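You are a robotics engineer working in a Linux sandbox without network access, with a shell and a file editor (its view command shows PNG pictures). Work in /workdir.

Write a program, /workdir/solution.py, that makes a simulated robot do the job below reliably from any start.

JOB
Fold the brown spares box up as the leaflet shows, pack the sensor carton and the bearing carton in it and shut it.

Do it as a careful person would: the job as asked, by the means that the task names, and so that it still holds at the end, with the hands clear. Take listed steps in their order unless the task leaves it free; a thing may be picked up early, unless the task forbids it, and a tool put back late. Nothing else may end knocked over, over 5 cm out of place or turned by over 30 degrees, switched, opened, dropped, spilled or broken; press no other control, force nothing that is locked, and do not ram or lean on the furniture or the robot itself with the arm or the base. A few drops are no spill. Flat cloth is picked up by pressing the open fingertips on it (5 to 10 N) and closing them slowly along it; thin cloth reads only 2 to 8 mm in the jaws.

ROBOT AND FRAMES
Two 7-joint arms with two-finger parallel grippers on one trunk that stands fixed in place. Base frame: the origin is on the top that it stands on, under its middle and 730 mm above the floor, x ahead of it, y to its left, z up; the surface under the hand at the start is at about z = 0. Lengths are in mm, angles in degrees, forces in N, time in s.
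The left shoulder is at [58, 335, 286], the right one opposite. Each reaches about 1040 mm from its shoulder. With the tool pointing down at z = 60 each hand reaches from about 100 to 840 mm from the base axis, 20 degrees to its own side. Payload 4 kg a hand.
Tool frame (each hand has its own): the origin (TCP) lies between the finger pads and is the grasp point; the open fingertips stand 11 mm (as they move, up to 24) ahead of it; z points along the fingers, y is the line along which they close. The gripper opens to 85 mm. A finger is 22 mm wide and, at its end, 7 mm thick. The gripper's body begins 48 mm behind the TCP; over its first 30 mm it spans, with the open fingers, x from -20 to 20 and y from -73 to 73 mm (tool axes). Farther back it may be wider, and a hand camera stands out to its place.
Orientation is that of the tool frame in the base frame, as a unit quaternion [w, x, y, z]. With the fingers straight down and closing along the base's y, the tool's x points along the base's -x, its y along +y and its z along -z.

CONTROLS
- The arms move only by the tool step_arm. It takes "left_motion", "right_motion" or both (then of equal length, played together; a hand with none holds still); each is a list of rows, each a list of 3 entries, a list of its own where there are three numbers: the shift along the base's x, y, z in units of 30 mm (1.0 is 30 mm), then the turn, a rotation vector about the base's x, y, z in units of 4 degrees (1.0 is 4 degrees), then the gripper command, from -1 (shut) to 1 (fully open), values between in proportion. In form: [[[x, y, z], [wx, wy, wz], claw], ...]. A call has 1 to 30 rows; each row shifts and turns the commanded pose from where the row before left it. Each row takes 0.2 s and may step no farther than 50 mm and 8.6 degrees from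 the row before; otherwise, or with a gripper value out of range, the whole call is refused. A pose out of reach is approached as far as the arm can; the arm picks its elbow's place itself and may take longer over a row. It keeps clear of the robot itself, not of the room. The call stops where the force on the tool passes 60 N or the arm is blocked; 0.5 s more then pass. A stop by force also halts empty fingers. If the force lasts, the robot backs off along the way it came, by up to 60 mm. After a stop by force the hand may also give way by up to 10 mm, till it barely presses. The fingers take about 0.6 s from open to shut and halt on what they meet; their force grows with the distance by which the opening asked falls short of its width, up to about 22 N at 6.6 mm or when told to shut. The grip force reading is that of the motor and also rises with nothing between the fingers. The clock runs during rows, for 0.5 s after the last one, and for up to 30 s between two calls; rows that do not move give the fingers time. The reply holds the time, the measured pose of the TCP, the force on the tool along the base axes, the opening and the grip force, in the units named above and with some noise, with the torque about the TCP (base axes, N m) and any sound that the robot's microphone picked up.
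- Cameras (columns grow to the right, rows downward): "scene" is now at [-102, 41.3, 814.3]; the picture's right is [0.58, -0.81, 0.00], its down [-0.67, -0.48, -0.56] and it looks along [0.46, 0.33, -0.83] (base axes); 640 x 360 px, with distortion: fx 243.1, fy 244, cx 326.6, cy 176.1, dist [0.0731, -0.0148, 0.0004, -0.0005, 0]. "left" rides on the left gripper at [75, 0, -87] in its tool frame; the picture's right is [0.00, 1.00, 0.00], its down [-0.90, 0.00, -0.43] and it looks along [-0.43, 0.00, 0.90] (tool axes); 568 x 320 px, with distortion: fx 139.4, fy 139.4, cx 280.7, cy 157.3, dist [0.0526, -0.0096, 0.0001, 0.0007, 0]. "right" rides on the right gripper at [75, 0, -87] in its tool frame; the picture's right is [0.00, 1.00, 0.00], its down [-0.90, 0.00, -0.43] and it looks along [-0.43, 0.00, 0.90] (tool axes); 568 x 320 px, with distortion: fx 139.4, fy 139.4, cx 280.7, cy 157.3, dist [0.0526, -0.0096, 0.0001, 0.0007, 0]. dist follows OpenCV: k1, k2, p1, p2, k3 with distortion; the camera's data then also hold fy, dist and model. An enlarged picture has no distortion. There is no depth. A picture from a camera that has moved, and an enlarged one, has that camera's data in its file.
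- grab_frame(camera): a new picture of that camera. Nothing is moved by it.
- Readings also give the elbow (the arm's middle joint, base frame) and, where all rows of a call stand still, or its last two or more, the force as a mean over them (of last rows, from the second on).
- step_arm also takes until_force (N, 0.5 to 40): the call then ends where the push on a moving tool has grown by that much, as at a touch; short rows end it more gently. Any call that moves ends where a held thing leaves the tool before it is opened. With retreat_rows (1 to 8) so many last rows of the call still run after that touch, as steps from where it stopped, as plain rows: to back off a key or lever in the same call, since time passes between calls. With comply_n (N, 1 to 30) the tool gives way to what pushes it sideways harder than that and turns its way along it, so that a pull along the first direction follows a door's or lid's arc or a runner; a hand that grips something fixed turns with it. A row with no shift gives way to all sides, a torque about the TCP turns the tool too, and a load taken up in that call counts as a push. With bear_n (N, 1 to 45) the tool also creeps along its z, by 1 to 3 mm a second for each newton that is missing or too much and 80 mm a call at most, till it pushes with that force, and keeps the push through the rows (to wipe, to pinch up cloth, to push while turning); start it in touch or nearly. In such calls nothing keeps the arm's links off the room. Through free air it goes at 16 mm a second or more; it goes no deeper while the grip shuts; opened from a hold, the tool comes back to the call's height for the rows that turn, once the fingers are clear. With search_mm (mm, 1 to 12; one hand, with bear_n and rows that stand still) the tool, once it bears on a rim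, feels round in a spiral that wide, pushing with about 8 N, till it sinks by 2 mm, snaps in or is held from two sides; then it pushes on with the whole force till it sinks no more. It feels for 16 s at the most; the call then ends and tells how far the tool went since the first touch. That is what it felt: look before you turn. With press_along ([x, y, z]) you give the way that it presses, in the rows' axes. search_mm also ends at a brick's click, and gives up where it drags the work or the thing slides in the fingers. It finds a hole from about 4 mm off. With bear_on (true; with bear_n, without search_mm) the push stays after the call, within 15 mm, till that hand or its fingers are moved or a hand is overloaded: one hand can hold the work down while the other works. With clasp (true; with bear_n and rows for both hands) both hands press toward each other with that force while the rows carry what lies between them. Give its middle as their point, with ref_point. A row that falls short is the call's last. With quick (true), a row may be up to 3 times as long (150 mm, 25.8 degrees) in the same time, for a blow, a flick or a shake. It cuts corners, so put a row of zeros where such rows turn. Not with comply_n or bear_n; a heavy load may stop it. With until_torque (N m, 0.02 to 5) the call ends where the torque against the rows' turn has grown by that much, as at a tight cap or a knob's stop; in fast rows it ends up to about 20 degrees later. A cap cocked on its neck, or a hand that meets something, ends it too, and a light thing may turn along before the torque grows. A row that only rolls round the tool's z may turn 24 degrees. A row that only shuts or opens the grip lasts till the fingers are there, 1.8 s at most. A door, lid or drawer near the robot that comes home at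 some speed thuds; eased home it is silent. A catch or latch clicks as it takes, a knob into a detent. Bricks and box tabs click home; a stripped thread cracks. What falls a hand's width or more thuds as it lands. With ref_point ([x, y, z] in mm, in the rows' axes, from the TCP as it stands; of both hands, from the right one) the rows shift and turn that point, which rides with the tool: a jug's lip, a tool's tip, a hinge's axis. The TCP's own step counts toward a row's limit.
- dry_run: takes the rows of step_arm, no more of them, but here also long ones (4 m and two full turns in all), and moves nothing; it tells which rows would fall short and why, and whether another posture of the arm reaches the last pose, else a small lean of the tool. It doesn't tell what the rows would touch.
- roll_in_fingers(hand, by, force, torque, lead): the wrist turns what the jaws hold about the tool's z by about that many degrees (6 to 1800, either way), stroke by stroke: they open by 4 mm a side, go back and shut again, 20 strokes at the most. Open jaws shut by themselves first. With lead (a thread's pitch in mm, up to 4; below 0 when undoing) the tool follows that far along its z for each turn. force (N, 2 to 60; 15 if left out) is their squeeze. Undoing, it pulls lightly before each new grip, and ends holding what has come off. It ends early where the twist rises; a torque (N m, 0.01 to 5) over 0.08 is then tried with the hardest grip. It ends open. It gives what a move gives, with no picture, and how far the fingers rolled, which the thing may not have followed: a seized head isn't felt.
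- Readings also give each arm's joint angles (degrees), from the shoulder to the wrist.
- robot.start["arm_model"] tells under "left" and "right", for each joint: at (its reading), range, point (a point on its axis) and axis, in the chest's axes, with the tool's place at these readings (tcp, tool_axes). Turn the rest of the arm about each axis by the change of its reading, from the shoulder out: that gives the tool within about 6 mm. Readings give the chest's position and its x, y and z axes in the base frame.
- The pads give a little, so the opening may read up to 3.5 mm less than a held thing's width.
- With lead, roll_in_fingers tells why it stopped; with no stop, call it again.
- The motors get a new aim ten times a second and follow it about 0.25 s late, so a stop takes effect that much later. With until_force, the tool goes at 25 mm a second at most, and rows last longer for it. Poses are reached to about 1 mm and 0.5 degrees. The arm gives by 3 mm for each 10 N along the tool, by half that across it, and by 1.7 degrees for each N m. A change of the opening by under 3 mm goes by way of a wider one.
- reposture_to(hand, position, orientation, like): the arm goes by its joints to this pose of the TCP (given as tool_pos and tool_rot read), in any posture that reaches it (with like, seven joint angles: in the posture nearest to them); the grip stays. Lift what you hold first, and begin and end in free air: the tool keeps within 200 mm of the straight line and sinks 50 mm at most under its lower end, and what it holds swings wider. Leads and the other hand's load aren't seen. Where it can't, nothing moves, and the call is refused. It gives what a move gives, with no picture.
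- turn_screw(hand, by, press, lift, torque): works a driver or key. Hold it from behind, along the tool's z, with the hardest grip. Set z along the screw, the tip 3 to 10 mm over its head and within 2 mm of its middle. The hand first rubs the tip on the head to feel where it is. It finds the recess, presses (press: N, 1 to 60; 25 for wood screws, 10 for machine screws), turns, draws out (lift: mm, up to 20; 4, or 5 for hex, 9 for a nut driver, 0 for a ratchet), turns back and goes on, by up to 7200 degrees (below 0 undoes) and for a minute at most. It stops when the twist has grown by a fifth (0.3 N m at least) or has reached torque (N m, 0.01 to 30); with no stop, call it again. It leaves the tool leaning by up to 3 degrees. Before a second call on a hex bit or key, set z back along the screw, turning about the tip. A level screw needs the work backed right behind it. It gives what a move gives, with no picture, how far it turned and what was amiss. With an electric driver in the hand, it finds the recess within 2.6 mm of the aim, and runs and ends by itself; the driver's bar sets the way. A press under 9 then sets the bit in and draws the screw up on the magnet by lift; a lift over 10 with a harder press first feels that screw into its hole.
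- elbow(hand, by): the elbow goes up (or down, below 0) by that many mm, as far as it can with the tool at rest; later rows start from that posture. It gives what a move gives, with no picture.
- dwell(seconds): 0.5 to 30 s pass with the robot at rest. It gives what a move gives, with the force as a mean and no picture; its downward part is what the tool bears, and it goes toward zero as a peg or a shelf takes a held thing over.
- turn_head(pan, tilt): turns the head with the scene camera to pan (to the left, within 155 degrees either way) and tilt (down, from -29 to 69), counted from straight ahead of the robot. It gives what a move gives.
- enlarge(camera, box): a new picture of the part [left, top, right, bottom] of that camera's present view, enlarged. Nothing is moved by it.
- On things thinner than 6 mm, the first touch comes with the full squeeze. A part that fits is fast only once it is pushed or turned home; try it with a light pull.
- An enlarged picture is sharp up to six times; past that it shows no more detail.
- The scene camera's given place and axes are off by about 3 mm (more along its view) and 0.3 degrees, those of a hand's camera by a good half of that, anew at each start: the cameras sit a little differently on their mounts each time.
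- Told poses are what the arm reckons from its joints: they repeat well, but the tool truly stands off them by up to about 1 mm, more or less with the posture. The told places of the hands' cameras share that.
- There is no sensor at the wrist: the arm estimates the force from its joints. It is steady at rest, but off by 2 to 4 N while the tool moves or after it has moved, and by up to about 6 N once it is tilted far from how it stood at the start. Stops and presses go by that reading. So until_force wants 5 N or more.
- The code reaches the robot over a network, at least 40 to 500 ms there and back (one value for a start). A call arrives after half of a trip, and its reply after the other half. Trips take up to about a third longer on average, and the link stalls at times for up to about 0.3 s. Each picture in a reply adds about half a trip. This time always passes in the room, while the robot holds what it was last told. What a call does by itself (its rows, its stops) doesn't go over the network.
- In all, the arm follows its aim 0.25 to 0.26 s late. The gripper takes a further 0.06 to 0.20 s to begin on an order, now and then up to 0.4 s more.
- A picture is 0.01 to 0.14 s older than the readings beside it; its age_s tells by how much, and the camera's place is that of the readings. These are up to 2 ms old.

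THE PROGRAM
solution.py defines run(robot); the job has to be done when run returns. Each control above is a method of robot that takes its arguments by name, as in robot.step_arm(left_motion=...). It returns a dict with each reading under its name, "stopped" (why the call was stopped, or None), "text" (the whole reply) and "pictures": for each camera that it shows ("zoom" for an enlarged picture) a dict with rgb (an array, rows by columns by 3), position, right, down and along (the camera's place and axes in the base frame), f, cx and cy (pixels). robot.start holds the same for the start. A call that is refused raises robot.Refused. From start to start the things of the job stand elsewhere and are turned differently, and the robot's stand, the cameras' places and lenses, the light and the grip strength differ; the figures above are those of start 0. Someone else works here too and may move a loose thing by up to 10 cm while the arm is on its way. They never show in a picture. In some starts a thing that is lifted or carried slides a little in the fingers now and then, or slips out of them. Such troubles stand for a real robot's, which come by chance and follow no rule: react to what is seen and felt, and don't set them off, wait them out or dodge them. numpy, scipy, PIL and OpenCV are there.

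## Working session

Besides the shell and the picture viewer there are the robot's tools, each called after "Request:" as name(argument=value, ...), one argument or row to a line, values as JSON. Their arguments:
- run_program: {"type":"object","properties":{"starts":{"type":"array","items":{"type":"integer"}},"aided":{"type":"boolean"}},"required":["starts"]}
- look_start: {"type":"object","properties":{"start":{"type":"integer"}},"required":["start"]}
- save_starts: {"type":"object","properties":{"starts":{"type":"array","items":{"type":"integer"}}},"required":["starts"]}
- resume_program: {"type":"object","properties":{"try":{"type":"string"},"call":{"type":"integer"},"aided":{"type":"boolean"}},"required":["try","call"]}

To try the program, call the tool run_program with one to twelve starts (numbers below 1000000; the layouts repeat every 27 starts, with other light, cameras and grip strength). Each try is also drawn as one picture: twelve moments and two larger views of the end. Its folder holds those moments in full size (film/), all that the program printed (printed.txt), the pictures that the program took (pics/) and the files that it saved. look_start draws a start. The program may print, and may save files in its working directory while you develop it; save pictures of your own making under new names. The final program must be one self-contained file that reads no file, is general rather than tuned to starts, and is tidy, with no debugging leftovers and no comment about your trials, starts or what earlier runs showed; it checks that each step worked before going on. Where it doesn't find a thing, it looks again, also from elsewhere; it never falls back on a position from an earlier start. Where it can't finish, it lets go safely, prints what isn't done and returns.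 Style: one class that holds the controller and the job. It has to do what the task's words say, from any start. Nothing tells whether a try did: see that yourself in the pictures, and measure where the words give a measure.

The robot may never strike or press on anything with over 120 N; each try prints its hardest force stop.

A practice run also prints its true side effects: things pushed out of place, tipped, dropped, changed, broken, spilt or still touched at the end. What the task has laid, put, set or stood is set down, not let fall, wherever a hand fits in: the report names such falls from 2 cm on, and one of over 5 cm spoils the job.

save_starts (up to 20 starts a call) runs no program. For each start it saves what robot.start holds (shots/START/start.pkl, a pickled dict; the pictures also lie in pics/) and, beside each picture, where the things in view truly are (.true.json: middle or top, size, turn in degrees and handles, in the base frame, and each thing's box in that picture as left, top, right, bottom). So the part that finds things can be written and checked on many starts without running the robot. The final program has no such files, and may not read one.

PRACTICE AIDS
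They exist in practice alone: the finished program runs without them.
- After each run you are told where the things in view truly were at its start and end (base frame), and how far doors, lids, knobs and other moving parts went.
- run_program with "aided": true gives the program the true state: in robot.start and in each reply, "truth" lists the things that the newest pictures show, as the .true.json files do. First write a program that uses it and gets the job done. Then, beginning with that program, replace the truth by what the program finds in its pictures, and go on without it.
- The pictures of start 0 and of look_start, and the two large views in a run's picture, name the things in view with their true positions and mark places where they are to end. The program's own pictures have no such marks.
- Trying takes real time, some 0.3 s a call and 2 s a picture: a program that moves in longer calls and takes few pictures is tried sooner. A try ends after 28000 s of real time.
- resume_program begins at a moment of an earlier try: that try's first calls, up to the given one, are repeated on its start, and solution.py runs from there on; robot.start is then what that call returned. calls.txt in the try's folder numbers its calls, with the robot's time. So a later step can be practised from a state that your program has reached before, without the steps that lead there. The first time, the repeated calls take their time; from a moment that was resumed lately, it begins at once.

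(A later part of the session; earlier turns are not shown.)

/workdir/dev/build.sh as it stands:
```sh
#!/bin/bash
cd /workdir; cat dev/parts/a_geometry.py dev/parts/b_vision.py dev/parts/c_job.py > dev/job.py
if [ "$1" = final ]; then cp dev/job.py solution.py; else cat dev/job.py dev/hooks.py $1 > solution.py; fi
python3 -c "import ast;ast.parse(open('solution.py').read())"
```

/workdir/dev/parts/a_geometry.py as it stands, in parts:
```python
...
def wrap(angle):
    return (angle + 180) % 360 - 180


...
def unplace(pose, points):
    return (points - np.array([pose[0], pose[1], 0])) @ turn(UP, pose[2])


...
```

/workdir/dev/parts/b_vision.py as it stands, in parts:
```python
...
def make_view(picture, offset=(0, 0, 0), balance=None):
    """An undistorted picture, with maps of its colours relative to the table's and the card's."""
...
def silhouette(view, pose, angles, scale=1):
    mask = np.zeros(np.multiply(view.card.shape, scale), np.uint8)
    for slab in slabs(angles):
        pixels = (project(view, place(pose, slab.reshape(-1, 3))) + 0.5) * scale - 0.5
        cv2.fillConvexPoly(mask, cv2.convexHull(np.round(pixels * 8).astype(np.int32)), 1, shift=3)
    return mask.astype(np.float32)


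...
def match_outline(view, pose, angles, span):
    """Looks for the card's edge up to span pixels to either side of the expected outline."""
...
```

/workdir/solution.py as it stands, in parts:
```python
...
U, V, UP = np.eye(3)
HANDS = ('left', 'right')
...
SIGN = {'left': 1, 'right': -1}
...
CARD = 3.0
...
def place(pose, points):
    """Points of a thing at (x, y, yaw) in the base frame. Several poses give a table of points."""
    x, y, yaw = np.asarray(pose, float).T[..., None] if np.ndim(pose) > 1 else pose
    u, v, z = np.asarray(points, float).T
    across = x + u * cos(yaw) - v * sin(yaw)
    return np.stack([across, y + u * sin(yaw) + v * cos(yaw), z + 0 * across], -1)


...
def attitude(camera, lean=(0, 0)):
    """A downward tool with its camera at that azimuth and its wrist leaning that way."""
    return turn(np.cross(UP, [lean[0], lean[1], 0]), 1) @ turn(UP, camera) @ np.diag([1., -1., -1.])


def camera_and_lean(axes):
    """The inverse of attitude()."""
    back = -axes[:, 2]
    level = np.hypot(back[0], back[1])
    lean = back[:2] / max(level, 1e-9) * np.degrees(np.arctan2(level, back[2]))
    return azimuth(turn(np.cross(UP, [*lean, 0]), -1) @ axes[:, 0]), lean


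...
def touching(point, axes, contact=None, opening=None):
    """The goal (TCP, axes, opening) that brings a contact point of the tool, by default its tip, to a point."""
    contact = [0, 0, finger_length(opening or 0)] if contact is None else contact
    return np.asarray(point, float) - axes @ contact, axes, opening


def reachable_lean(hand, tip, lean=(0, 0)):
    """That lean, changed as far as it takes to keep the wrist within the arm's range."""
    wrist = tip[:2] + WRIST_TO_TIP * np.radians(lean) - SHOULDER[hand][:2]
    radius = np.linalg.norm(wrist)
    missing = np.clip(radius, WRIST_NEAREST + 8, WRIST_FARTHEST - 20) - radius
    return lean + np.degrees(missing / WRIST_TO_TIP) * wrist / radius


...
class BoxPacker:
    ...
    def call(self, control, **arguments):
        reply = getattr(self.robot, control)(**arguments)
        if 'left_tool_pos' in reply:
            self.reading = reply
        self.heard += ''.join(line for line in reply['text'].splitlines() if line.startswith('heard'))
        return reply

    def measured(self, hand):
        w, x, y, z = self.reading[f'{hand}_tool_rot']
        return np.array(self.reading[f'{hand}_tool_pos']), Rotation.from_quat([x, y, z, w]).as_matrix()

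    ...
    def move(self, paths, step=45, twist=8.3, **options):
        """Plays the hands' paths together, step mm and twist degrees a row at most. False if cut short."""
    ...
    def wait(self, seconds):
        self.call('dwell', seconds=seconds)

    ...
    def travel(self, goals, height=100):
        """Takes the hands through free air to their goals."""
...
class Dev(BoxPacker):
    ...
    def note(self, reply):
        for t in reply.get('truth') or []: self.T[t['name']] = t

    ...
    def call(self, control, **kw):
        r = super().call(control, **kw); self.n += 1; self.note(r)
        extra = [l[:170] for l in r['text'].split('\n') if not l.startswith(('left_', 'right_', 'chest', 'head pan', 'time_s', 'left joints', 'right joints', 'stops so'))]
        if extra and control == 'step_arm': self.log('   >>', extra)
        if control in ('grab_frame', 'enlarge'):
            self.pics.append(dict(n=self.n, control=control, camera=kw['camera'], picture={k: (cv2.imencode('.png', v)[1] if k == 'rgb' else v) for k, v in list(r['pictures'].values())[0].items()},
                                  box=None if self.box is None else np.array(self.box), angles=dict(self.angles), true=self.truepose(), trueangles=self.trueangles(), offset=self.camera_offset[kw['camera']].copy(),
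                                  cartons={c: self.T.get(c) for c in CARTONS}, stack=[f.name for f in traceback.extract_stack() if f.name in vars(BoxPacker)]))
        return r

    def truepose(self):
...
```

```bash
cd /workdir
grep -n "RESCUE\|FAILED\|>>\|carton\|edge\|offsets" runs/034_start11/log.txt | cut -c1-200; grep " fit " runs/034_start11/log.txt | cut -c1-62 | paste - - ; for s in 15 19 7; do echo == $s; cut -c1-170 runs/034_start$s/log.txt | grep -v "^$" | head -42; done
```

```text
2:   3    3s    table edge 328.0
3:   3    3s    RESCUE edge 458
8:  13   18s    table edge 458
13:  23   29s    table edge 458
35:  84  140s    RESCUE {'RFE': 84}
42:  99  167s    RESCUE {'LFE': 84}
48: 120  200s    >> ['stopped in row 3 (left hand): the held thing left the tool; the commanded pose is now the measured one']
52: 144  231s    >> ['heard: click, click']
65: 171  269s    RESCUE {'RBE': 84}
71: 184  291s    RESCUE {'LBE': 84}
103: 272  470s    RESCUE {'BW': 45}
106: 281  480s    carton sensor carton err [-1.8 -4.1] 0.2 true [229.0, 518.0, 10.0] 0 in box [291.4  80.3  10. ]
107: 289  493s pick sensor carton . -> False l:F[ 0.9  0.2 -1.1] w85.1 r:F[0.3 0.8 1.4] w0.0 | FW=89 WT=84 IW=96 BW=45 LID=3 FLA=61 LS=91 LFE=90 LBE=87 LW=101 RS=89 RFE=90 RBE=86 RW=97 @[382.4 257.6 1
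109: 297  504s    carton sensor carton err [-2.5 -3.9] -0.4 true [254.0, 515.0, 10.0] 0 in box [282.   56.9  10. ]
110: 302  512s pick sensor carton . -> True l:F[ 1.2  0.7 -0.8] w70.4 r:F[0.2 0.5 0.6] w0.0 | FW=89 WT=84 IW=96 BW=45 LID=3 FLA=61 LS=91 LFE=90 LBE=87 LW=101 RS=89 RFE=90 RBE=86 RW=97 @[382.4 257.6 10
111: 306  522s    >> ["stopped in row 10 (left hand): the force on the tool changed by as much as was asked; the commanded pose now lies on the row's line, as far along as the tool got"]
112: 308  525s put sensor carton -> None l:F[ 1.6 -1.1 -1.3] w84.5 r:F[-1.4  1.1  0.1] w0.0 | FW=89 WT=84 IW=96 BW=45 LID=3 FLA=61 LS=91 LFE=90 LBE=87 LW=101 RS=89 RFE=90 RBE=86 RW=97 @[382.6 257.6 10
114: 313  533s    carton sensor carton err [-6.1 -1.1] -0.1 true [407.0, 262.0, 13.0] 0 in box [ -2.1 -24.7  13. ]
116: 322  546s    carton bearing carton err [-2.9 -3.8] -0.3 true [396.0, 543.0, 10.0] 0 in box [272.  -87.3  10. ]
117: 327  554s pick bearing carton . -> True l:F[ 2.1 -0.3  0.4] w49.9 r:F[0.1 0.9 1.1] w0.0 | FW=89 WT=84 IW=96 BW=45 LID=3 FLA=61 LS=91 LFE=90 LBE=87 LW=101 RS=89 RFE=90 RBE=86 RW=97 @[382.6 257.6 1
118: 331  564s    >> ["stopped in row 11 (left hand): the force on the tool changed by as much as was asked; the commanded pose now lies on the row's line, as far along as the tool got"]
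119: 333  567s put bearing carton -> None l:F[ 1.2 -0.6 -1. ] w62.0 r:F[-0.2  0.7 -0.1] w0.0 | FW=89 WT=84 IW=96 BW=45 LID=3 FLA=61 LS=91 LFE=90 LBE=87 LW=101 RS=89 RFE=90 RBE=86 RW=97 @[382.6 257.6 1
121: 338  575s    carton bearing carton err [-5.8 -0.9] 0.1 true [363.0, 250.0, 13.0] 0 in box [-2.2 20.9 13. ]
127: 366  642s    RESCUE {'FLA': 90, 'RW': 90, 'LID': 92, 'BW': 89, 'LW': 90}
130: 368  646s offsets {'left': array([ 1. ,  3.8, -1.1]), 'right': array([ 0.1,  1.1, -2.5]), 'scene': array([0., 0., 0.])}
   3    3s    fit right err [ 1.5 -0.9  0.1] share 0.75  |  @[	   6    7s    fit right err [ 1.  -1.5 -0. ] share 0.57  |  @[
  13   18s    fit right err [ 0.7 -0.7  0.4] share 0.76  |  @[	  16   21s    fit right err [ 1.1 -1.7  0.2] share 0.56  |  @[
  23   29s    fit right err [ 0.8 -0.9  0. ] share 0.79  |  @[	  25   31s    fit right err [ 1.3 -1.  -0.2] share 0.74  |  @[
  31   40s    fit left err [-2.2 -1.3  0.2] share 0.75  |  @[3	  37   50s    fit right err [ 1.2  1.2 -0.2] share 0.86  |  @[
  39   51s    fit left err [-2.2 -1.2  0.2] share 0.76  |  @[3	  43   55s    fit left err [-1.9 -0.9  0.4] share 0.74  |  @[3
  57   86s    fit left err [-2.2 -0.7  0.2] share 0.77 {'LS': 	  60   89s    fit right err [ 1.   1.4 -0. ] share 0.82  | LS=
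  64   94s    fit right err [0.8 1.2 0. ] share 0.83  | LS=94 	  78  124s    fit right err [ 0.9  0.9 -0.2] share 0.85 {'RS':
  84  140s    fit right err [ 0.9  1.7 -0.1] share 0.85 {'RFE'	  89  147s    fit left err [-2.6 -0.9  0.2] share 0.77  | LS=9
  93  151s    fit left err [-2.5 -0.9  0.3] share 0.77  | LS=9	  99  167s    fit left err [-2.  -0.9  0.1] share 0.76 {'LFE':
 103  173s    fit left err [-2.5 -0.8  0.2] share 0.79  | LS=9	 108  180s    fit left err [-2.4 -1.2  0.3] share 0.70  | LS=9
 136  218s    fit left err [-2.6 -0.6  0. ] share 0.88 {'FW': 	 147  233s    fit left err [-2.7 -0.5  0.1] share 0.86  | FW=8
 150  238s    fit right err [ 1.   0.7 -0.1] share 0.98  | FW=	 152  239s    fit left err [-2.9 -1.   0.1] share 0.87  | FW=8
 157  245s    fit right err [1.3 0.8 0. ] share 0.93  | FW=90 	 161  249s    fit right err [ 1.3  0.2 -0.1] share 0.93  | FW=
 165  253s    fit right err [1.1 0.3 0.1] share 0.94  | FW=89 	 171  269s    fit right err [1.2 0.4 0. ] share 0.96 {'RBE': 3
 174  272s    fit left err [-2.2 -2.   0.2] share 0.97  | FW=8	 178  276s    fit left err [-2.5 -1.8  0.1] share 0.97  | FW=8
 184  291s    fit left err [-2.4 -1.6  0. ] share 0.96 {'LBE':	 186  292s    fit left err [-2.6 -1.9  0.2] share 0.98  | FW=8
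 191  298s    fit left err [-2.4 -2.   0.2] share 0.96  | FW=8	 205  331s    fit left err [-2.5 -2.2  0. ] share 0.99 {'LW': 
 208  334s    fit right err [1.3 0.6 0. ] share 0.95  | FW=89 	 212  339s    fit right err [0.9 0.9 0.1] share 0.96  | FW=89 
 226  371s    fit right err [ 1.7  0.1 -0.2] share 0.92 {'RW':	 228  372s    fit right err [ 1.3  0.2 -0.2] share 0.96  | FW=
 233  377s    fit right err [ 1.5 -0.4 -0.2] share 0.91  | FW=	 246  409s    fit right err [ 1.4 -0.5 -0.1] share 0.95 {'FLA'
 248  410s    fit right err [ 1.4 -0.4 -0.1] share 0.96  | FW=	 251  414s    fit left err [-3.4 -2.1 -0. ] share 0.97  | FW=8
 256  420s    fit right err [ 1.3 -0.2 -0.4] share 0.94  | FW=	 265  442s    fit right err [1.5 0.2 0. ] share 0.94 {'BW': 15
 272  470s    fit right err [1.3 0.4 0.2] share 0.92 {'BW': 53	 276  475s    fit left err [-1.8 -2.5 -0.3] share 0.95  | FW=8
 291  498s    fit left err [-1.7 -2.1 -0.3] share 0.98  | FW=8	 310  529s    fit left err [-1.7 -2.2 -0.4] share 0.95  | FW=8
 315  538s    fit left err [-1.9 -2.4 -0.4] share 0.92  | FW=8	 335  570s    fit left err [-1.7 -2.3 -0.4] share 0.95  | FW=8
 340  579s    fit left err [-1.5 -2.6 -0.4] share 0.95  | FW=8	 344  585s    fit right err [ 1.3 -0.1  0.1] share 0.93  | FW=
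 366  642s    fit right err [ 1.6  0.2 -0.1] share 1.00 {'BW':	 368  646s    fit left err [-2.7 -2.4 -0.2] share 0.94  | FW=8
== 15
   3    4s    fit right err [0.7 0.  0.2] share 0.68  |  @[ 352.9  336.4 -157.2] t0
   3    4s    table edge 326.0
   3    4s    RESCUE edge 508
   3    4s best_place . . . -> [371 295  87] l:F[-0.1  0.6 -0.3] w0.0 r:F[0.6 0.4 0.9] w0.0 |  @[ 352.9  336.4 -157.2] t0
   6    9s    fit right FAILED  |  @[ 352.9  336.4 -157.2] t0
   6    9s    RESCUE {}
  10   16s drag . -> None l:F[ 0.3 -0.2 -1.1] w0.0 r:F[ 0.5  0.  -0.8] w0.0 |  @[ 379.6  373.2 -171.8] t0
  13   18s    fit right FAILED  |  @[ 379.6  373.2 -171.8] t0
  13   18s    fit right FAILED  |  @[ 379.6  373.2 -171.8] t0
  16   22s    fit right FAILED  |  @[ 379.6  373.2 -171.8] t0
  16   22s    fit right err [ 0.8 -0.1  0.5] share 0.59  |  @[ 379.6  373.2 -171.8] t0
  16   22s    table edge 508
  16   22s best_place . . . -> [371 300  87] l:F[-0.2  0.4 -1.3] w0.0 r:F[ 1.4 -0.4  0. ] w0.0 |  @[ 379.6  373.2 -171.8] t0
  19   27s    fit right FAILED  |  @[ 379.6  373.2 -171.8] t0
  19   27s    RESCUE {}
  23   34s drag . -> None l:F[ 0.8 -0.6 -1.3] w0.0 r:F[ 0.2 -0.1  0.7] w0.0 |  @[409. 400. 174.] t0
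  26   36s    fit right FAILED  |  @[409. 400. 174.] t0
  26   36s    fit right err [0.6 0.5 0.3] share 0.69  |  @[409. 400. 174.] t0
  26   36s    table edge 508
  26   36s best_place . . . -> [371 335  87] l:F[ 0.2 -0.2 -1.7] w0.0 r:F[-0.5 -0.4  0.4] w0.0 |  @[409. 400. 174.] t0
  29   42s    fit right FAILED  |  @[409. 400. 174.] t0
  29   42s    RESCUE {}
  33   50s drag . -> None l:F[ 0.   0.5 -2.9] w0.0 r:F[ 1.  -0.2  0.9] w0.0 |  @[420.4 423.4 162.1] t0
  36   52s    fit right FAILED  |  @[420.4 423.4 162.1] t0
  36   52s    fit right err [0.6 0.7 0.2] share 0.70  |  @[420.4 423.4 162.1] t0
  36   52s    table edge 508
  36   52s best_place . . . -> [371 370  84] l:F[-0.2 -0.2 -1.8] w0.0 r:F[-0.3 -1.4  0.9] w0.0 |  @[420.4 423.4 162.1] t0
  39   57s    fit right FAILED  |  @[420.2 423.4 162.1] t0
  39   57s    RESCUE {}
  43   65s drag . -> None l:F[ 0.3  0.1 -2.4] w0.0 r:F[ 0.9 -1.5  0.5] w0.0 |  @[427.5 446.9 148.9] t0
  46   67s    fit right FAILED  |  @[427.4 446.8 149. ] t0
  46   67s    fit right err [0.6 0.3 0.4] share 0.62  |  @[427.4 446.8 149. ] t0
  46   67s    table edge 508
  46   67s best_place . . . -> [371 370  78] l:F[ 0.   1.3 -0.8] w0.0 r:F[ 1.  -0.2  0.5] w0.0 |  @[427.4 446.8 149. ] t0
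  49   73s    fit right err [ 0.8 -1.   0.3] share 0.51  |  @[427.4 446.8 149. ] t0
  53   81s drag . -> None l:F[-0.3  0.3 -3.1] w0.0 r:F[ 0.2 -1.2  0.5] w0.0 |  @[419.6 457.4 130.8] t0
  56   84s    fit right FAILED  |  @[419.6 457.4 130.8] t0
  56   84s    fit right err [0.3 0.4 0.5] share 0.62  |  @[419.6 457.4 130.8] t0
  56   84s    table edge 508
  56   84s    RESCUE edge 458
  56   84s best_place . . . -> [350 370  78] l:F[-1.1  0.2 -2.5] w0.0 r:F[-0.3 -0.7  0.9] w0.0 |  @[419.6 457.4 130.8] t0
  59   89s    fit right FAILED  |  @[419.6 457.4 130.8] t0
== 19
   3    3s    fit right err [-1.4 -1.5  0.4] share 0.75  |  @[215.6 183.  103.1] t0
   3    3s    table edge 314.0
   3    3s    RESCUE edge 458
   3    3s best_place . . . -> [350 235  90] l:F[ 1.5  1.  -0.1] w0.0 r:F[-0.9 -0.5  0.5] w0.0 |  @[215.6 183.  103.1] t0
   6    8s    fit right err [-0.9 -0.4  0.3] share 0.64  |  @[215.6 183.  103.1] t0
  10   18s drag . -> None l:F[ 0.9  0.7 -2.5] w0.0 r:F[ 0.6  0.6 -1. ] w0.0 |  @[317.4 227.8  96.3] t0
  13   21s    fit right err [-1.7 -2.9  0.3] share 0.79  |  @[317.4 227.8  96.3] t0
  13   21s    table edge 458
  13   21s best_place . . . -> [350 205  90] l:F[ 0.3  0.2 -1.7] w0.0 r:F[-0.5 -0.1  1. ] w0.0 |  @[317.4 227.8  96.3] t0
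  16   24s    fit right err [-0.9 -1.4  0.1] share 0.64  |  @[317.4 227.8  96.3] t0
  20   34s drag . -> None l:F[ 0.5  0.1 -0.2] w0.0 r:F[-0.2 -0.4  0.1] w0.0 |  @[342.6 209.4  92.2] t0
  23   37s    fit right err [-0.3 -1.8  0.5] share 0.87  |  @[342.6 209.4  92.2] t0
  23   37s    table edge 458
  23   37s best_place . . . -> [350 205  90] l:F[-0.3  0.5 -0.2] w0.0 r:F[2.4 1.4 0.8] w0.0 |  @[342.6 209.4  92.2] t0
  25   40s    fit right err [-0.3 -0.6  0.2] share 0.82  |  @[342.6 209.4  92.2] t0
  31   50s    fit left err [-0.2 -0.7  0.3] share 0.84  |  @[342.6 209.4  92.2] t0
  31   50s calibrate left -> None l:F[ 2.1 -1.  -0.8] w0.0 r:F[ 1.7  0.9 -0.2] w0.0 |  @[342.6 209.4  92.2] t0
  37   60s    fit right err [0.5 0.8 0.2] share 0.82  |  @[342.6 209.4  92.2] t0
  37   60s calibrate right -> None l:F[-0.4  1.  -0.7] w0.0 r:F[1.  1.1 0.3] w0.0 |  @[342.6 209.4  92.2] t0
  39   62s    fit left err [-0.5 -0.4  0.3] share 0.83  |  @[342.6 209.4  92.2] t0
  43   67s    fit left err [-0.6 -0.7 -0. ] share 0.84  |  @[343.  210.2  92.5] t0
  43   67s hold right -32 0 -> None l:F[-0.4  1.5 -1.4] w0.0 r:F[-3.7 -7.8 26.2] w0.0 |  @[343.  210.2  92.5] t0
  44   69s    >> ['stopped in row 4 (left hand): the force on the tool passed its limit at 60 N (the readings are from after the stop); the commanded pose is now the meas
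  45   71s    >> ['stopped in row 5 (left hand): the force on the tool passed its limit at 60 N (the readings are from after the stop); the commanded pose is now the meas
  47   75s    >> ['stopped in row 8 (left hand): the force on the tool passed its limit at 61 N (the readings are from after the stop); the commanded pose is now the meas
  51   84s    >> ['stopped in row 5 (left hand): the force on the tool passed its limit at 61 N (the readings are from after the stop); the commanded pose is now the meas
  52   86s    >> ['stopped in row 6 (left hand): the force on the tool passed its limit at 63 N (the readings are from after the stop); the commanded pose is now the meas
  55   89s    >> ['stopped in row 5 (left hand): the force on the tool passed its limit at 62 N (the readings are from after the stop); the commanded pose is now the meas
  56   91s    >> ['stopped in row 6 (left hand): the force on the tool passed its limit at 62 N (the readings are from after the stop); the commanded pose is now the meas
  58   94s bite left . . 48 . -> None l:F[ 0.4  4.4 34.2] w0.0 r:F[0.7 1.7 0.1] w0.0 |  @[342.4 201.4  91.6] t0
  60   95s    fit left err [ 2.5 -0.8  0.7] share 0.72 {'LS': 30} |  @[342.4 201.2  91.7] t0
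  60   95s    RESCUE {'LS': 0, 'LBE': 0.0, 'LFE': 0.0}
  61   98s    >> ['stopped in row 4 (left hand): the force on the tool passed its limit at 60 N (the readings are from after the stop); the commanded pose is now the meas
  62   99s    >> ['stopped in row 5 (left hand): the force on the tool passed its limit at 60 N (the readings are from after the stop); the commanded pose is now the meas
  63  101s    >> ['stopped in row 5 (left hand): the force on the tool passed its limit at 60 N (the readings are from after the stop); the commanded pose is now the meas
  65  105s offsets {'left': array([-0.1,  0.8, -2.4]), 'right': array([-1.1, -0.2, -0.8]), 'scene': array([0., 0., 0.])}
== 7
   3    4s    fit right err [ 2.4 -1.4  0.1] share 0.72  |  @[ 224.2  333.8 -122.7] t0
   3    4s    table edge 318.0
   3    4s    RESCUE edge 458
   3    4s best_place . . . -> [350 250  90] l:F[-0.3 -1.   0.2] w0.0 r:F[ 1.4 -3.5 -0.6] w0.0 |  @[ 224.2  333.8 -122.7] t0
   6   10s    fit right FAILED  |  @[ 224.2  333.8 -122.7] t0
   6   10s    RESCUE {}
  10   18s drag . -> None l:F[ 0.2 -0.6 -1. ] w0.0 r:F[ 1.1 -3.2 -1.5] w0.0 |  @[ 280.8  371.2 -143.8] t0
  13   20s    fit right FAILED  |  @[ 280.8  371.2 -143.8] t0
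  13   20s    fit right err [ 2.4 -0.5  0.2] share 0.77  |  @[ 280.8  371.2 -143.8] t0
  13   20s    table edge 458
  13   20s best_place . . . -> [350 250  90] l:F[0.4 0.4 0.2] w0.0 r:F[ 1.1 -1.7 -0.4] w0.0 |  @[ 280.8  371.2 -143.8] t0
  16   25s    fit right FAILED  |  @[ 280.8  371.2 -143.8] t0
  16   25s    RESCUE {}
  20   33s drag . -> None l:F[-0.6  0.  -1.4] w0.0 r:F[ 0.2 -1.6 -1.4] w0.0 |  @[ 311.2  375.  -161.1] t0
  23   35s    fit right FAILED  |  @[ 311.2  375.  -161.1] t0
  23   35s    fit right err [ 2.2  0.7 -0. ] share 0.79  |  @[ 311.2  375.  -161.1] t0
  23   35s    table edge 458
  23   35s best_place . . . -> [350 250  90] l:F[ 0.2  0.1 -0.7] w0.0 r:F[2.7 0.1 0.6] w0.0 |  @[ 311.2  375.  -161.1] t0
  26   40s    fit right err [1.9 0.4 0. ] share 0.63  |  @[ 311.2  375.  -161.1] t0
  30   48s drag . -> None l:F[ 0.8 -1.4 -1.1] w0.0 r:F[ 2.9 -2.3 -1.8] w0.0 |  @[333.4 367.6 177. ] t0
  33   50s    fit right FAILED  |  @[333.4 367.6 177. ] t0
  33   50s    fit right err [ 1.6  1.  -0.1] share 0.82  |  @[333.4 367.6 177. ] t0
  33   50s    table edge 458
  33   50s best_place . . . -> [350 250  90] l:F[-0.3  0.  -1.3] w0.0 r:F[-1.  -1.2 -0.9] w0.0 |  @[333.4 367.6 177. ] t0
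  36   55s    fit right err [1.  0.9 0.1] share 0.57  |  @[333.4 367.6 177. ] t0
  40   64s drag . -> None l:F[-1.1  0.6 -1.2] w0.0 r:F[ 1.5 -0.7 -0.6] w0.0 |  @[359.6 343.  153.9] t0
  43   66s    fit right FAILED  |  @[359.6 343.  153.9] t0
  43   66s    fit right err [ 0.4  1.7 -0.4] share 0.77  |  @[359.6 343.  153.9] t0
  43   66s    table edge 458
  43   66s best_place . . . -> [350 250  90] l:F[-0.1  1.3  0.8] w0.0 r:F[ 0.7 -0.8  0.7] w0.0 |  @[359.6 343.  153.9] t0
  46   71s    fit right err [ 0.3  0.9 -0.1] share 0.60  |  @[359.6 343.  153.9] t0
  50   81s drag . -> None l:F[ 0.5  0.8 -0.8] w0.0 r:F[ 1.1 -1.5 -1. ] w0.0 |  @[373.6 307.  124.9] t0
  53   83s    fit right FAILED  |  @[373.6 307.  124.9] t0
  53   83s    fit right err [-0.1  1.8  0.1] share 0.76  |  @[373.6 307.  124.9] t0
  53   83s    table edge 458
  53   83s best_place . . . -> [350 250  90] l:F[0.4 0.  0.2] w0.0 r:F[ 0.5 -1.6 -0.7] w0.0 |  @[373.6 307.  124.9] t0
  56   88s    fit right err [-0.4  0.7  0.1] share 0.55  |  @[373.6 307.  124.9] t0
  60   96s drag . -> None l:F[-0.9 -0.5 -1.6] w0.0 r:F[ 0.8 -0.3 -0.5] w0.0 |  @[375.8 256.8 108.7] t0
  63   99s    fit right FAILED  |  @[375.8 256.8 108.7] t0
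  63   99s    fit right err [-0.6  1.7  0.2] share 0.69  |  @[375.8 256.8 108.7] t0
  63   99s    table edge 458
  63   99s best_place . . . -> [350 250  90] l:F[0.2 0.3 0.7] w0.0 r:F[ 1.6 -0.9 -0.3] w0.0 |  @[375.8 256.8 108.7] t0
```

```bash
cd /workdir; stat -c '%y %n' solution.py runs/034_start*/log.txt runs/034_start*/film.png | cut -c12-19,36-; grep -h "bite\|pinch" runs/034_start11/log.txt | cut -c1-70; cat > dev/off.py <<'E'
import sys,pickle; sys.path.insert(0,'dev')
exec(open('dev/parts/a_geometry.py').read()+open('dev/parts/b_vision.py').read())
np.set_printoptions(precision=1,suppress=True,linewidth=200)
def load(run):
    P=pickle.load(open(f'runs/{run}/pics.pkl','rb'))
    for p in P: p['picture']['rgb']=cv2.imdecode(p['picture']['rgb'],1)
    return {p['n']:p for p in P}
def err(p,pose): return np.array([*unplace(p['true'],np.array([*pose[:2],0]))[:2],wrap(pose[2]-p['true'][2])])
def undist(p):
    c=p['picture']; K=np.array([[c['f'],0,c['cx']-.5],[0,c.get('fy',c['f']),c['cy']-.5],[0,0,1]])
    return np.ascontiguousarray(cv2.undistort(c['rgb'],K,c.get('dist'))[...,::-1])
def draw(p,pose=None,angles=None,k=1,v=None):
    v=v or make_view(p['picture'],p['offset']); im=cv2.resize(undist(p),None,fx=k,fy=k)
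    pose=p['true'] if pose is None else pose; angles={**p['angles'],**p['trueangles']} if angles is None else angles
    m=match_outline(v,pose,angles,2)
    for c in cv2.findContours(silhouette(v,pose,angles,k).astype(np.uint8),cv2.RETR_LIST,cv2.CHAIN_APPROX_NONE)[0]: cv2.polylines(im,[c],True,(255,0,255),1)
    for q,s in zip(m.pixels,m.shift): cv2.circle(im,tuple(((q+.5)*k-.5).round().astype(int).tolist()),1,(0,255,0) if abs(s)<1 else (0,0,255),-1)
    cv2.putText(im,f"{p['n']} {p['camera']}",(4,14),0,.5,(0,255,255),1); return im
def sheet(ims,n,out='pics/g.png'):
    ims=[cv2.resize(i,ims[0].shape[1::-1]) for i in ims]; ims+=[ims[0]*0]*(-len(ims)%n)
    cv2.imwrite(out,np.vstack([np.hstack(ims[i:i+n]) for i in range(0,len(ims),n)]))
E
python3 - <<'E'
exec(open('dev/off.py').read())
ims=[]
for r,ns in(('034_start15',(2,3,5,6,36,56)),('034_start19',(2,3,23)),('034_start7',(2,3,6))):
    P=load(r); ims+=[draw(P[n]) for n in ns]
sheet(ims,3)
E
```

```text
16:20:47 solution.py
16:45:28 runs/034_start11/log.txt
16:44:41 runs/034_start15/log.txt
16:27:12 runs/034_start19/log.txt
16:29:14 runs/034_start7/log.txt
00:00:00 runs/034_start11/film.png
00:00:00 runs/034_start15/film.png
00:00:00 runs/034_start19/film.png
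00:00:00 runs/034_start7/film.png
  48   66s bite left . . 48 . -> 2.362907641463025 l:F[ 0.6 -0.2  1.2]
  69  105s bite right . . 48 . -> 1.3626635908109819 l:F[-2.7  1.8 28.
 154  243s pinch -> True l:F[ 0.7 -0.6 -0.3] w9.7 r:F[-0.9  0.7 -0.3] 
 196  310s bite left . . 40 . -> 1.5604554586320063 l:F[ 1.2 -1.9  1.4
 217  350s bite right . . 40 . -> 1.6703471780589751 l:F[ 0.8  0.  28.
 238  390s bite right . . 39 . -> 0.34450276982789774 l:F[ 1.7  0.7 28
 253  418s pinch -> True l:F[2.3 0.6 2.2] w9.7 r:F[0.3 0.4 0.3] w0.0 |
```

View /workdir/pics/g.png

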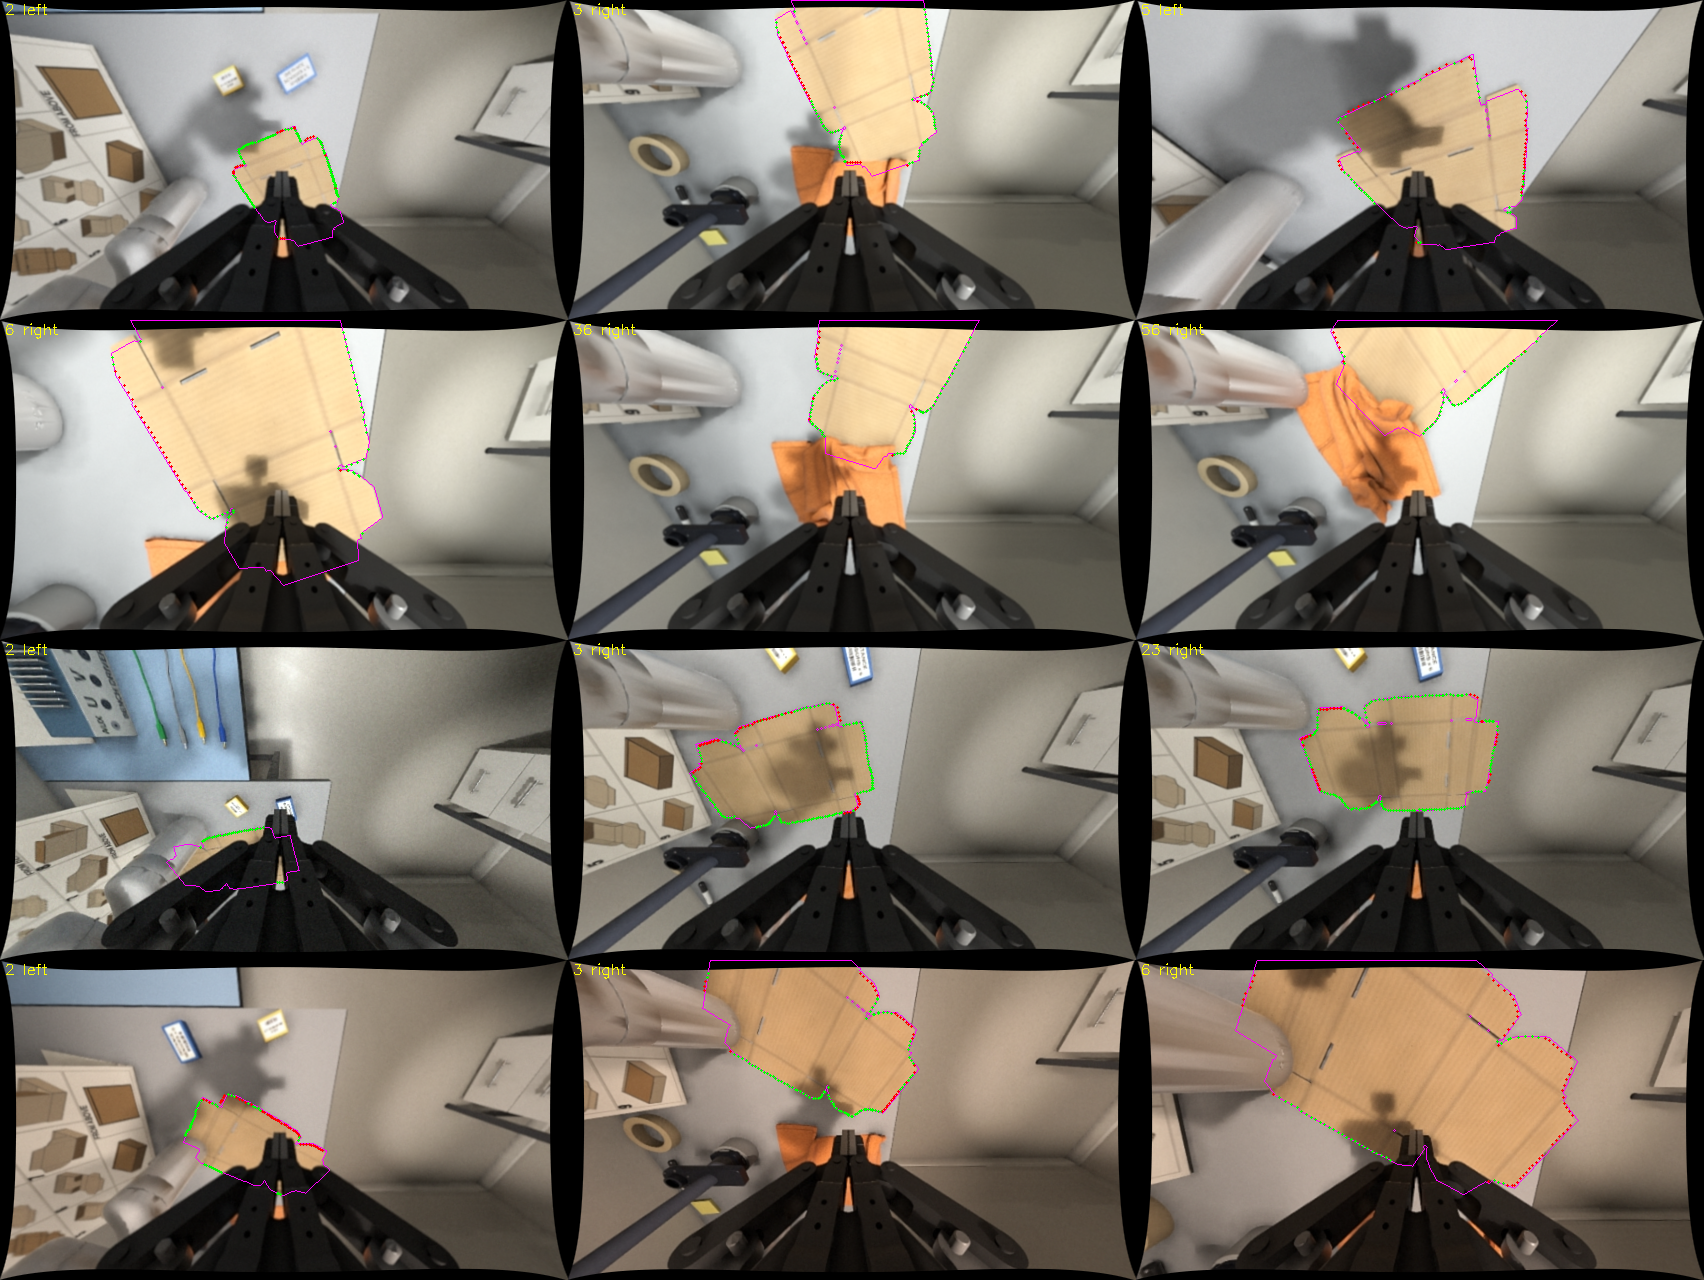

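```bash
cd /workdir; grep -h "dragged\|carried" runs/*/printed.txt | cut -c1-150; grep -h "s.drag(" runs/*/solution.py | sort | uniq -c | cut -c1-200
cat > dev/x_drag.py <<'E'


def RESUME(s):
    s.box = s.truepose(); s.opening = {h: 0 for h in HANDS}
    def trial(tag, pts, d, dyaw, opening=0, lean=0, press=3, step=8, cam=90):
        s.note(s.call('grab_frame', camera='right')); s.box = s.truepose(); p0 = s.box.copy(); n = int(max(np.hypot(*d), abs(dyaw) * 2) / step) + 1
        poses = np.linspace(p0, p0 + [*d, dyaw], n + 1); paths = {}
        P = sorted(pts, key=lambda p: -place(poses[n // 2], [*p, 0])[1])
        for h, p in zip(HANDS, P):
            paths[h] = []
            for q in place(poses, [[*p, 0]])[:, 0]:
                ax = attitude(cam, reachable_lean(h, q, [0, lean * SIGN[h]]))
                corner = 11 * abs(ax[2, 0]) + (6 + opening / 2) * abs(ax[2, 1])
                paths[h].append(touching(q + UP * (CARD + corner - press), ax, opening=opening))
        s.travel({h: (p[0][0] + 12 * UP, p[0][1], opening) for h, p in paths.items()}, 60); s.wait(0.5)
        f0 = {h: np.array(s.reading[h + '_force']) for h in HANDS}
        F = lambda: ' '.join(f"{np.array(s.reading[h + '_force']) - f0[h]} dz{s.measured(h)[0][2] - s.aim[h][0][2]:.1f}" for h in HANDS)
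        s.move({h: p[:1] for h, p in paths.items()}, step=4); a = F()
        s.move({h: p[1:] for h, p in paths.items()}); b = F()
        s.move({h: [(s.aim[h][0] + 40 * UP, None, None)] for h in HANDS})
        s.note(s.call('grab_frame', camera='right')); e = s.truepose() - p0; e[2] = wrap(e[2])
        print(tag, 'cmd', d, dyaw, 'got', e, '\n    ', a, '|', b, 'lean', [camera_and_lean(p[0][1])[1] for p in paths.values()])
    S = [(112, 0), (-112, 0)]; B = [(70, 70), (-70, -70)]; E = [(110, 90), (-110, -90)]
    trial('base lean12', B, (0, 0), 25, lean=12)
    trial('sides lean12', S, (0, 0), -25, lean=12)
    trial('sides lean0', S, (0, 0), 25)
    trial('sides lean0 p6', S, (0, 0), -25, press=6)
    trial('sides lean12 p6', S, (0, 0), 25, lean=12, press=6)
    trial('sides lean12 cam0', S, (0, 0), -25, lean=12, cam=0)
    trial('sides open30', S, (0, 0), 25, opening=30)
    trial('ears lean12', E, (0, 0), -25, lean=12)
    trial('sides fast', S, (0, 0), 25, lean=12, step=25)
    trial('sides shift', S, (0, -50), 0, lean=12)
    trial('sides shift lean0', S, (0, 50), 0)
E
dev/build.sh dev/x_drag.py; sed -n 88,93p runs/034_start7/calls.txt
```

```text
dragged t=6 r: e[0. 0. 0.] F[2.6 3.4 7. ] w86.5 |  @361,271,2 y84 t0
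carried t=225 l: e[-0.6  0.1 -0.3] F[1.2 2.3 0.1] w30.4 | RS=90 LS=90 RBE=-44 LBE=-41 FW=89 WT=86 IW=93 @400,244,2 y92 t0
      1     s.drag('right',(-30,0),(370,250),90,90)
88 141.5 s step_arm
89 143.1 s step_arm
90 144.3 s step_arm
91 146.2 s step_arm
92 148.2 s step_arm
```

Request:
resume_program(
  try="034_start7",
  call=92,
  aided=true,
)

```text
start 7: the program ran to its end; ended at 244 s after 77 calls; force stops 0; side effects: none; picture: runs/035_start7/film.png
truly, at the start (base frame, mm): brown spares box middle [224.0, 334.0, 2.0], turned -123.0 degrees; sensor carton middle [122.0, 617.0, 10.0], turned 106.0 degrees; brown spares box inside top [226.0, 333.0, 3.0], turned -123.0 degrees; bearing carton middle [314.0, 647.0, 10.0], turned -158.0 degrees; green plug middle [64.0, 791.0, 6.0], turned -90.0 degrees; grey plug middle [109.0, 782.0, 6.0], turned 90.0 degrees; yellow plug middle [154.0, 795.0, 6.0], turned -90.0 degrees; blue plug middle [199.0, 785.0, 6.0], turned -90.0 degrees; brown spares box right lid wing middle [320.0, 154.0, 2.0], turned to 0.0 degrees (shut 90.0, open 0.0); orange t-shirt middle [265.0, -102.0, 13.0], its own corners (two of the hem, then the upper outer ends) [[434.0, 64.0, 16.0], [442.0, -277.0, 8.0], [223.0, -230.0, 1.0], [125.0, 86.0, 5.0]], the middle of its top edge [162.0, -194.0, 2.0], 55% lying open; brown spares box lid flap middle [440.0, 195.0, 2.0], turned to 0.0 degrees (shut 90.0, open 0.0); brown spares box lid middle [372.0, 239.0, 2.0], turned to -0.0 degrees (shut 90.0, open 0.0); brown spares box right back ear middle [240.0, 193.0, 2.0], turned to 0.0 degrees (shut 90.0, open 0.0); wiring chart middle [-195.0, 985.0, 133.0], turned 90.0 degrees; brown spares box back wall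 middle [300.0, 285.0, 2.0], turned to -0.0 degrees (shut 90.0, open 0.0); brown spares box left lid wing middle [428.0, 321.0, 2.0], turned to 0.0 degrees (shut 90.0, open 0.0)
truly, at the end (base frame, mm): brown spares box middle [367.0, 253.0, 2.0], turned 98.0 degrees; sensor carton middle [122.0, 617.0, 10.0], turned 106.0 degrees; brown spares box inside top [365.0, 253.0, 3.0], turned 98.0 degrees; bearing carton middle [314.0, 647.0, 10.0], turned -158.0 degrees; brown spares box left side middle [383.0, 144.0, 2.0], turned to -0.0 degrees (shut 90.0, open 0.0); brown spares box right side middle [352.0, 362.0, 2.0], turned to -0.0 degrees (shut 90.0, open 0.0); brown spares box left front ear middle [474.0, 157.0, 2.0], turned to 0.6 degrees (shut 90.0, open 0.0); brown spares box right back ear middle [263.0, 349.0, 2.0], turned to 0.2 degrees (shut 90.0, open 0.0); brown spares box left back ear middle [294.0, 131.0, 2.0], turned to 0.6 degrees (shut 90.0, open 0.0); brown spares box right front ear middle [443.0, 375.0, 2.0], turned to 0.5 degrees (shut 90.0, open 0.0); brown spares box front wall middle [457.0, 266.0, 2.0], turned to 0.0 degrees (shut 90.0, open 0.0); brown spares box back wall middle [278.0, 240.0, 2.0], turned to -0.0 degrees (shut 90.0, open 0.0); brown spares box wall top middle [483.0, 269.0, 2.0], turned to 0.5 degrees (shut 90.0, open 0.0); brown spares box inner wall middle [509.0, 273.0, 2.0], turned to -0.0 degrees (shut 90.0, open 0.0); brown spares box right lid wing middle [177.0, 326.0, 2.0], turned to 0.5 degrees (shut 90.0, open 0.0); brown spares box left lid wing middle [205.0, 129.0, 2.0], turned to 0.3 degrees (shut 90.0, open 0.0)
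truly, parts that move: brown spares box right lid wing turns from 90 (shut) to 0 (open) degrees: 0 at the start, 0 to 0.5 on the way, 0.5 at the end; brown spares box lid flap turns from 90 (shut) to 0 (open) degrees: 0 at the start, 0 to 0 on the way, -0 at the end; brown spares box lid turns from 90 (shut) to 0 (open) degrees: -0 at the start, -0 to 0.1 on the way, 0 at the end; brown spares box right back ear turns from 90 (shut) to 0 (open) degrees: 0 at the start, 0 to 0.5 on the way, 0.2 at the end; brown spares box back wall turns from 90 (shut) to 0 (open) degrees: -0 at the start, -0.1 to 0.3 on the way, -0 at the end; brown spares box left lid wing turns from 90 (shut) to 0 (open) degrees: 0 at the start, 0 to 0.4 on the way, 0.3 at the end; brown spares box left side turns from 90 (shut) to 0 (open) degrees: 0 at the start, -2.3 to 0.1 on the way, -0 at the end; brown spares box left front ear turns from 90 (shut) to 0 (open) degrees: -0 at the start, -7.4 to 0.6 on the way, 0.6 at the end
base lean12 cmd (0, 0) 25 got [-1.6 -4.8 14.6] 
     [ 2.2 -0.6  5.5] dz2.1 [-3.5 -0.4  4.8] dz3.6 | [1.1 3.8 5.7] dz1.9 [-2.9 -0.6  8.7] dz3.7 lean [array([ 5. , 13.3]), array([ -0., -12.])]
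sides lean12 cmd (0, 0) -25 got [  1.2  -0.2 -12.7] 
     [ 0.1 -1.1  6. ] dz2.8 [-0.2 -2.5  6.3] dz3.6 | [-5.2  0.5  6. ] dz2.5 [ 0.4 -2.9  5.8] dz3.3 lean [array([-0., 12.]), array([ -0., -12.])]
sides lean0 cmd (0, 0) 25 got [-0.4  0.8 11.2] 
     [-2.4 -0.4  4.7] dz2.7 [-2.1 -2.4  3.7] dz3.6 | [0.5 2.7 5.6] dz2.2 [-4.7 -1.1  7.1] dz3.6 lean [array([-0., -0.]), array([-0., -0.])]
sides lean0 p6 cmd (0, 0) -25 got [  6.4  -0.6 -14.8] 
     [-1.4  0.5 16.5] dz5.7 [-1.7 -5.2  9.5] dz6.6 | [-8.3  1.3 18.6] dz5.7 [ 3.9 -1.2  8.6] dz6.5 lean [array([-0., -0.]), array([-0., -0.])]
sides lean12 p6 cmd (0, 0) 25 got [-1.4  0.  14.9] 
     [-1.3 -1.3 15.1] dz5.2 [-1.  -1.  11.9] dz6.3 | [ 4.   1.9 11.8] dz5.3 [-7.5 -2.  13.2] dz6.5 lean [array([-0., 12.]), array([ -0., -12.])]
sides lean12 cam0 cmd (0, 0) -25 got [  0.6  -0.6 -12.7] 
     [1.  0.7 3.1] dz1.9 [-3.3 -0.1  4.9] dz3.0 | [-3.1  1.3  5.6] dz2.0 [ 1.2 -2.5  4.6] dz2.6 lean [array([-0., 12.]), array([ -0., -12.])]
sides open30 cmd (0, 0) 25 got [-0.2  0.4  9.9] 
     [ 0.1 -2.   5.4] dz2.8 [-2.2 -2.6  4.5] dz3.7 | [3.  0.3 3.8] dz2.6 [-5.8 -2.4  8. ] dz3.8 lean [array([-0., -0.]), array([-0., -0.])]
ears lean12 cmd (0, 0) -25 got [  6.6   4.6 -16. ] 
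     [-0.1  1.7  5.6] dz1.8 [-1.  -0.6  3.7] dz1.9 | [-3.9 -0.3  7.6] dz2.7 [ 0.3 -0.2  3. ] dz2.4 lean [array([ 9.6, 15.6]), array([ -0., -12.])]
sides fast cmd (0, 0) 25 got [-3.6 -0.2  9.5] 
     [-0.7  0.6  7.2] dz2.5 [-1.3 -1.8  4.2] dz3.4 | [4.3 1.4 6.3] dz2.7 [-1.5 -3.5  6.8] dz3.7 lean [array([-0., 12.]), array([ -0., -12.])]
sides shift cmd (0, -50) 0 got [  1.4 -38.   -0.3] 
     [-0.9 -0.7  8.6] dz2.5 [-2.3 -1.   6.5] dz3.6 | [ 0.6  3.7 10.2] dz2.7 [1.5 2.4 5.3] dz3.4 lean [array([-0., 12.]), array([ -0., -12.])]
sides shift lean0 cmd (0, 50) 0 got [ 0.4 39.2  0.2] 
     [0.1 0.4 7.4] dz2.7 [-1.2 -1.7  7.6] dz3.6 | [ 0.7 -3.8  8.7] dz2.7 [-1.  -2.7  7.6] dz3.6 lean [array([-0., -0.]), array([-0., -0.])]
END 243.6  @[367.  252.6  98.1] t0
```

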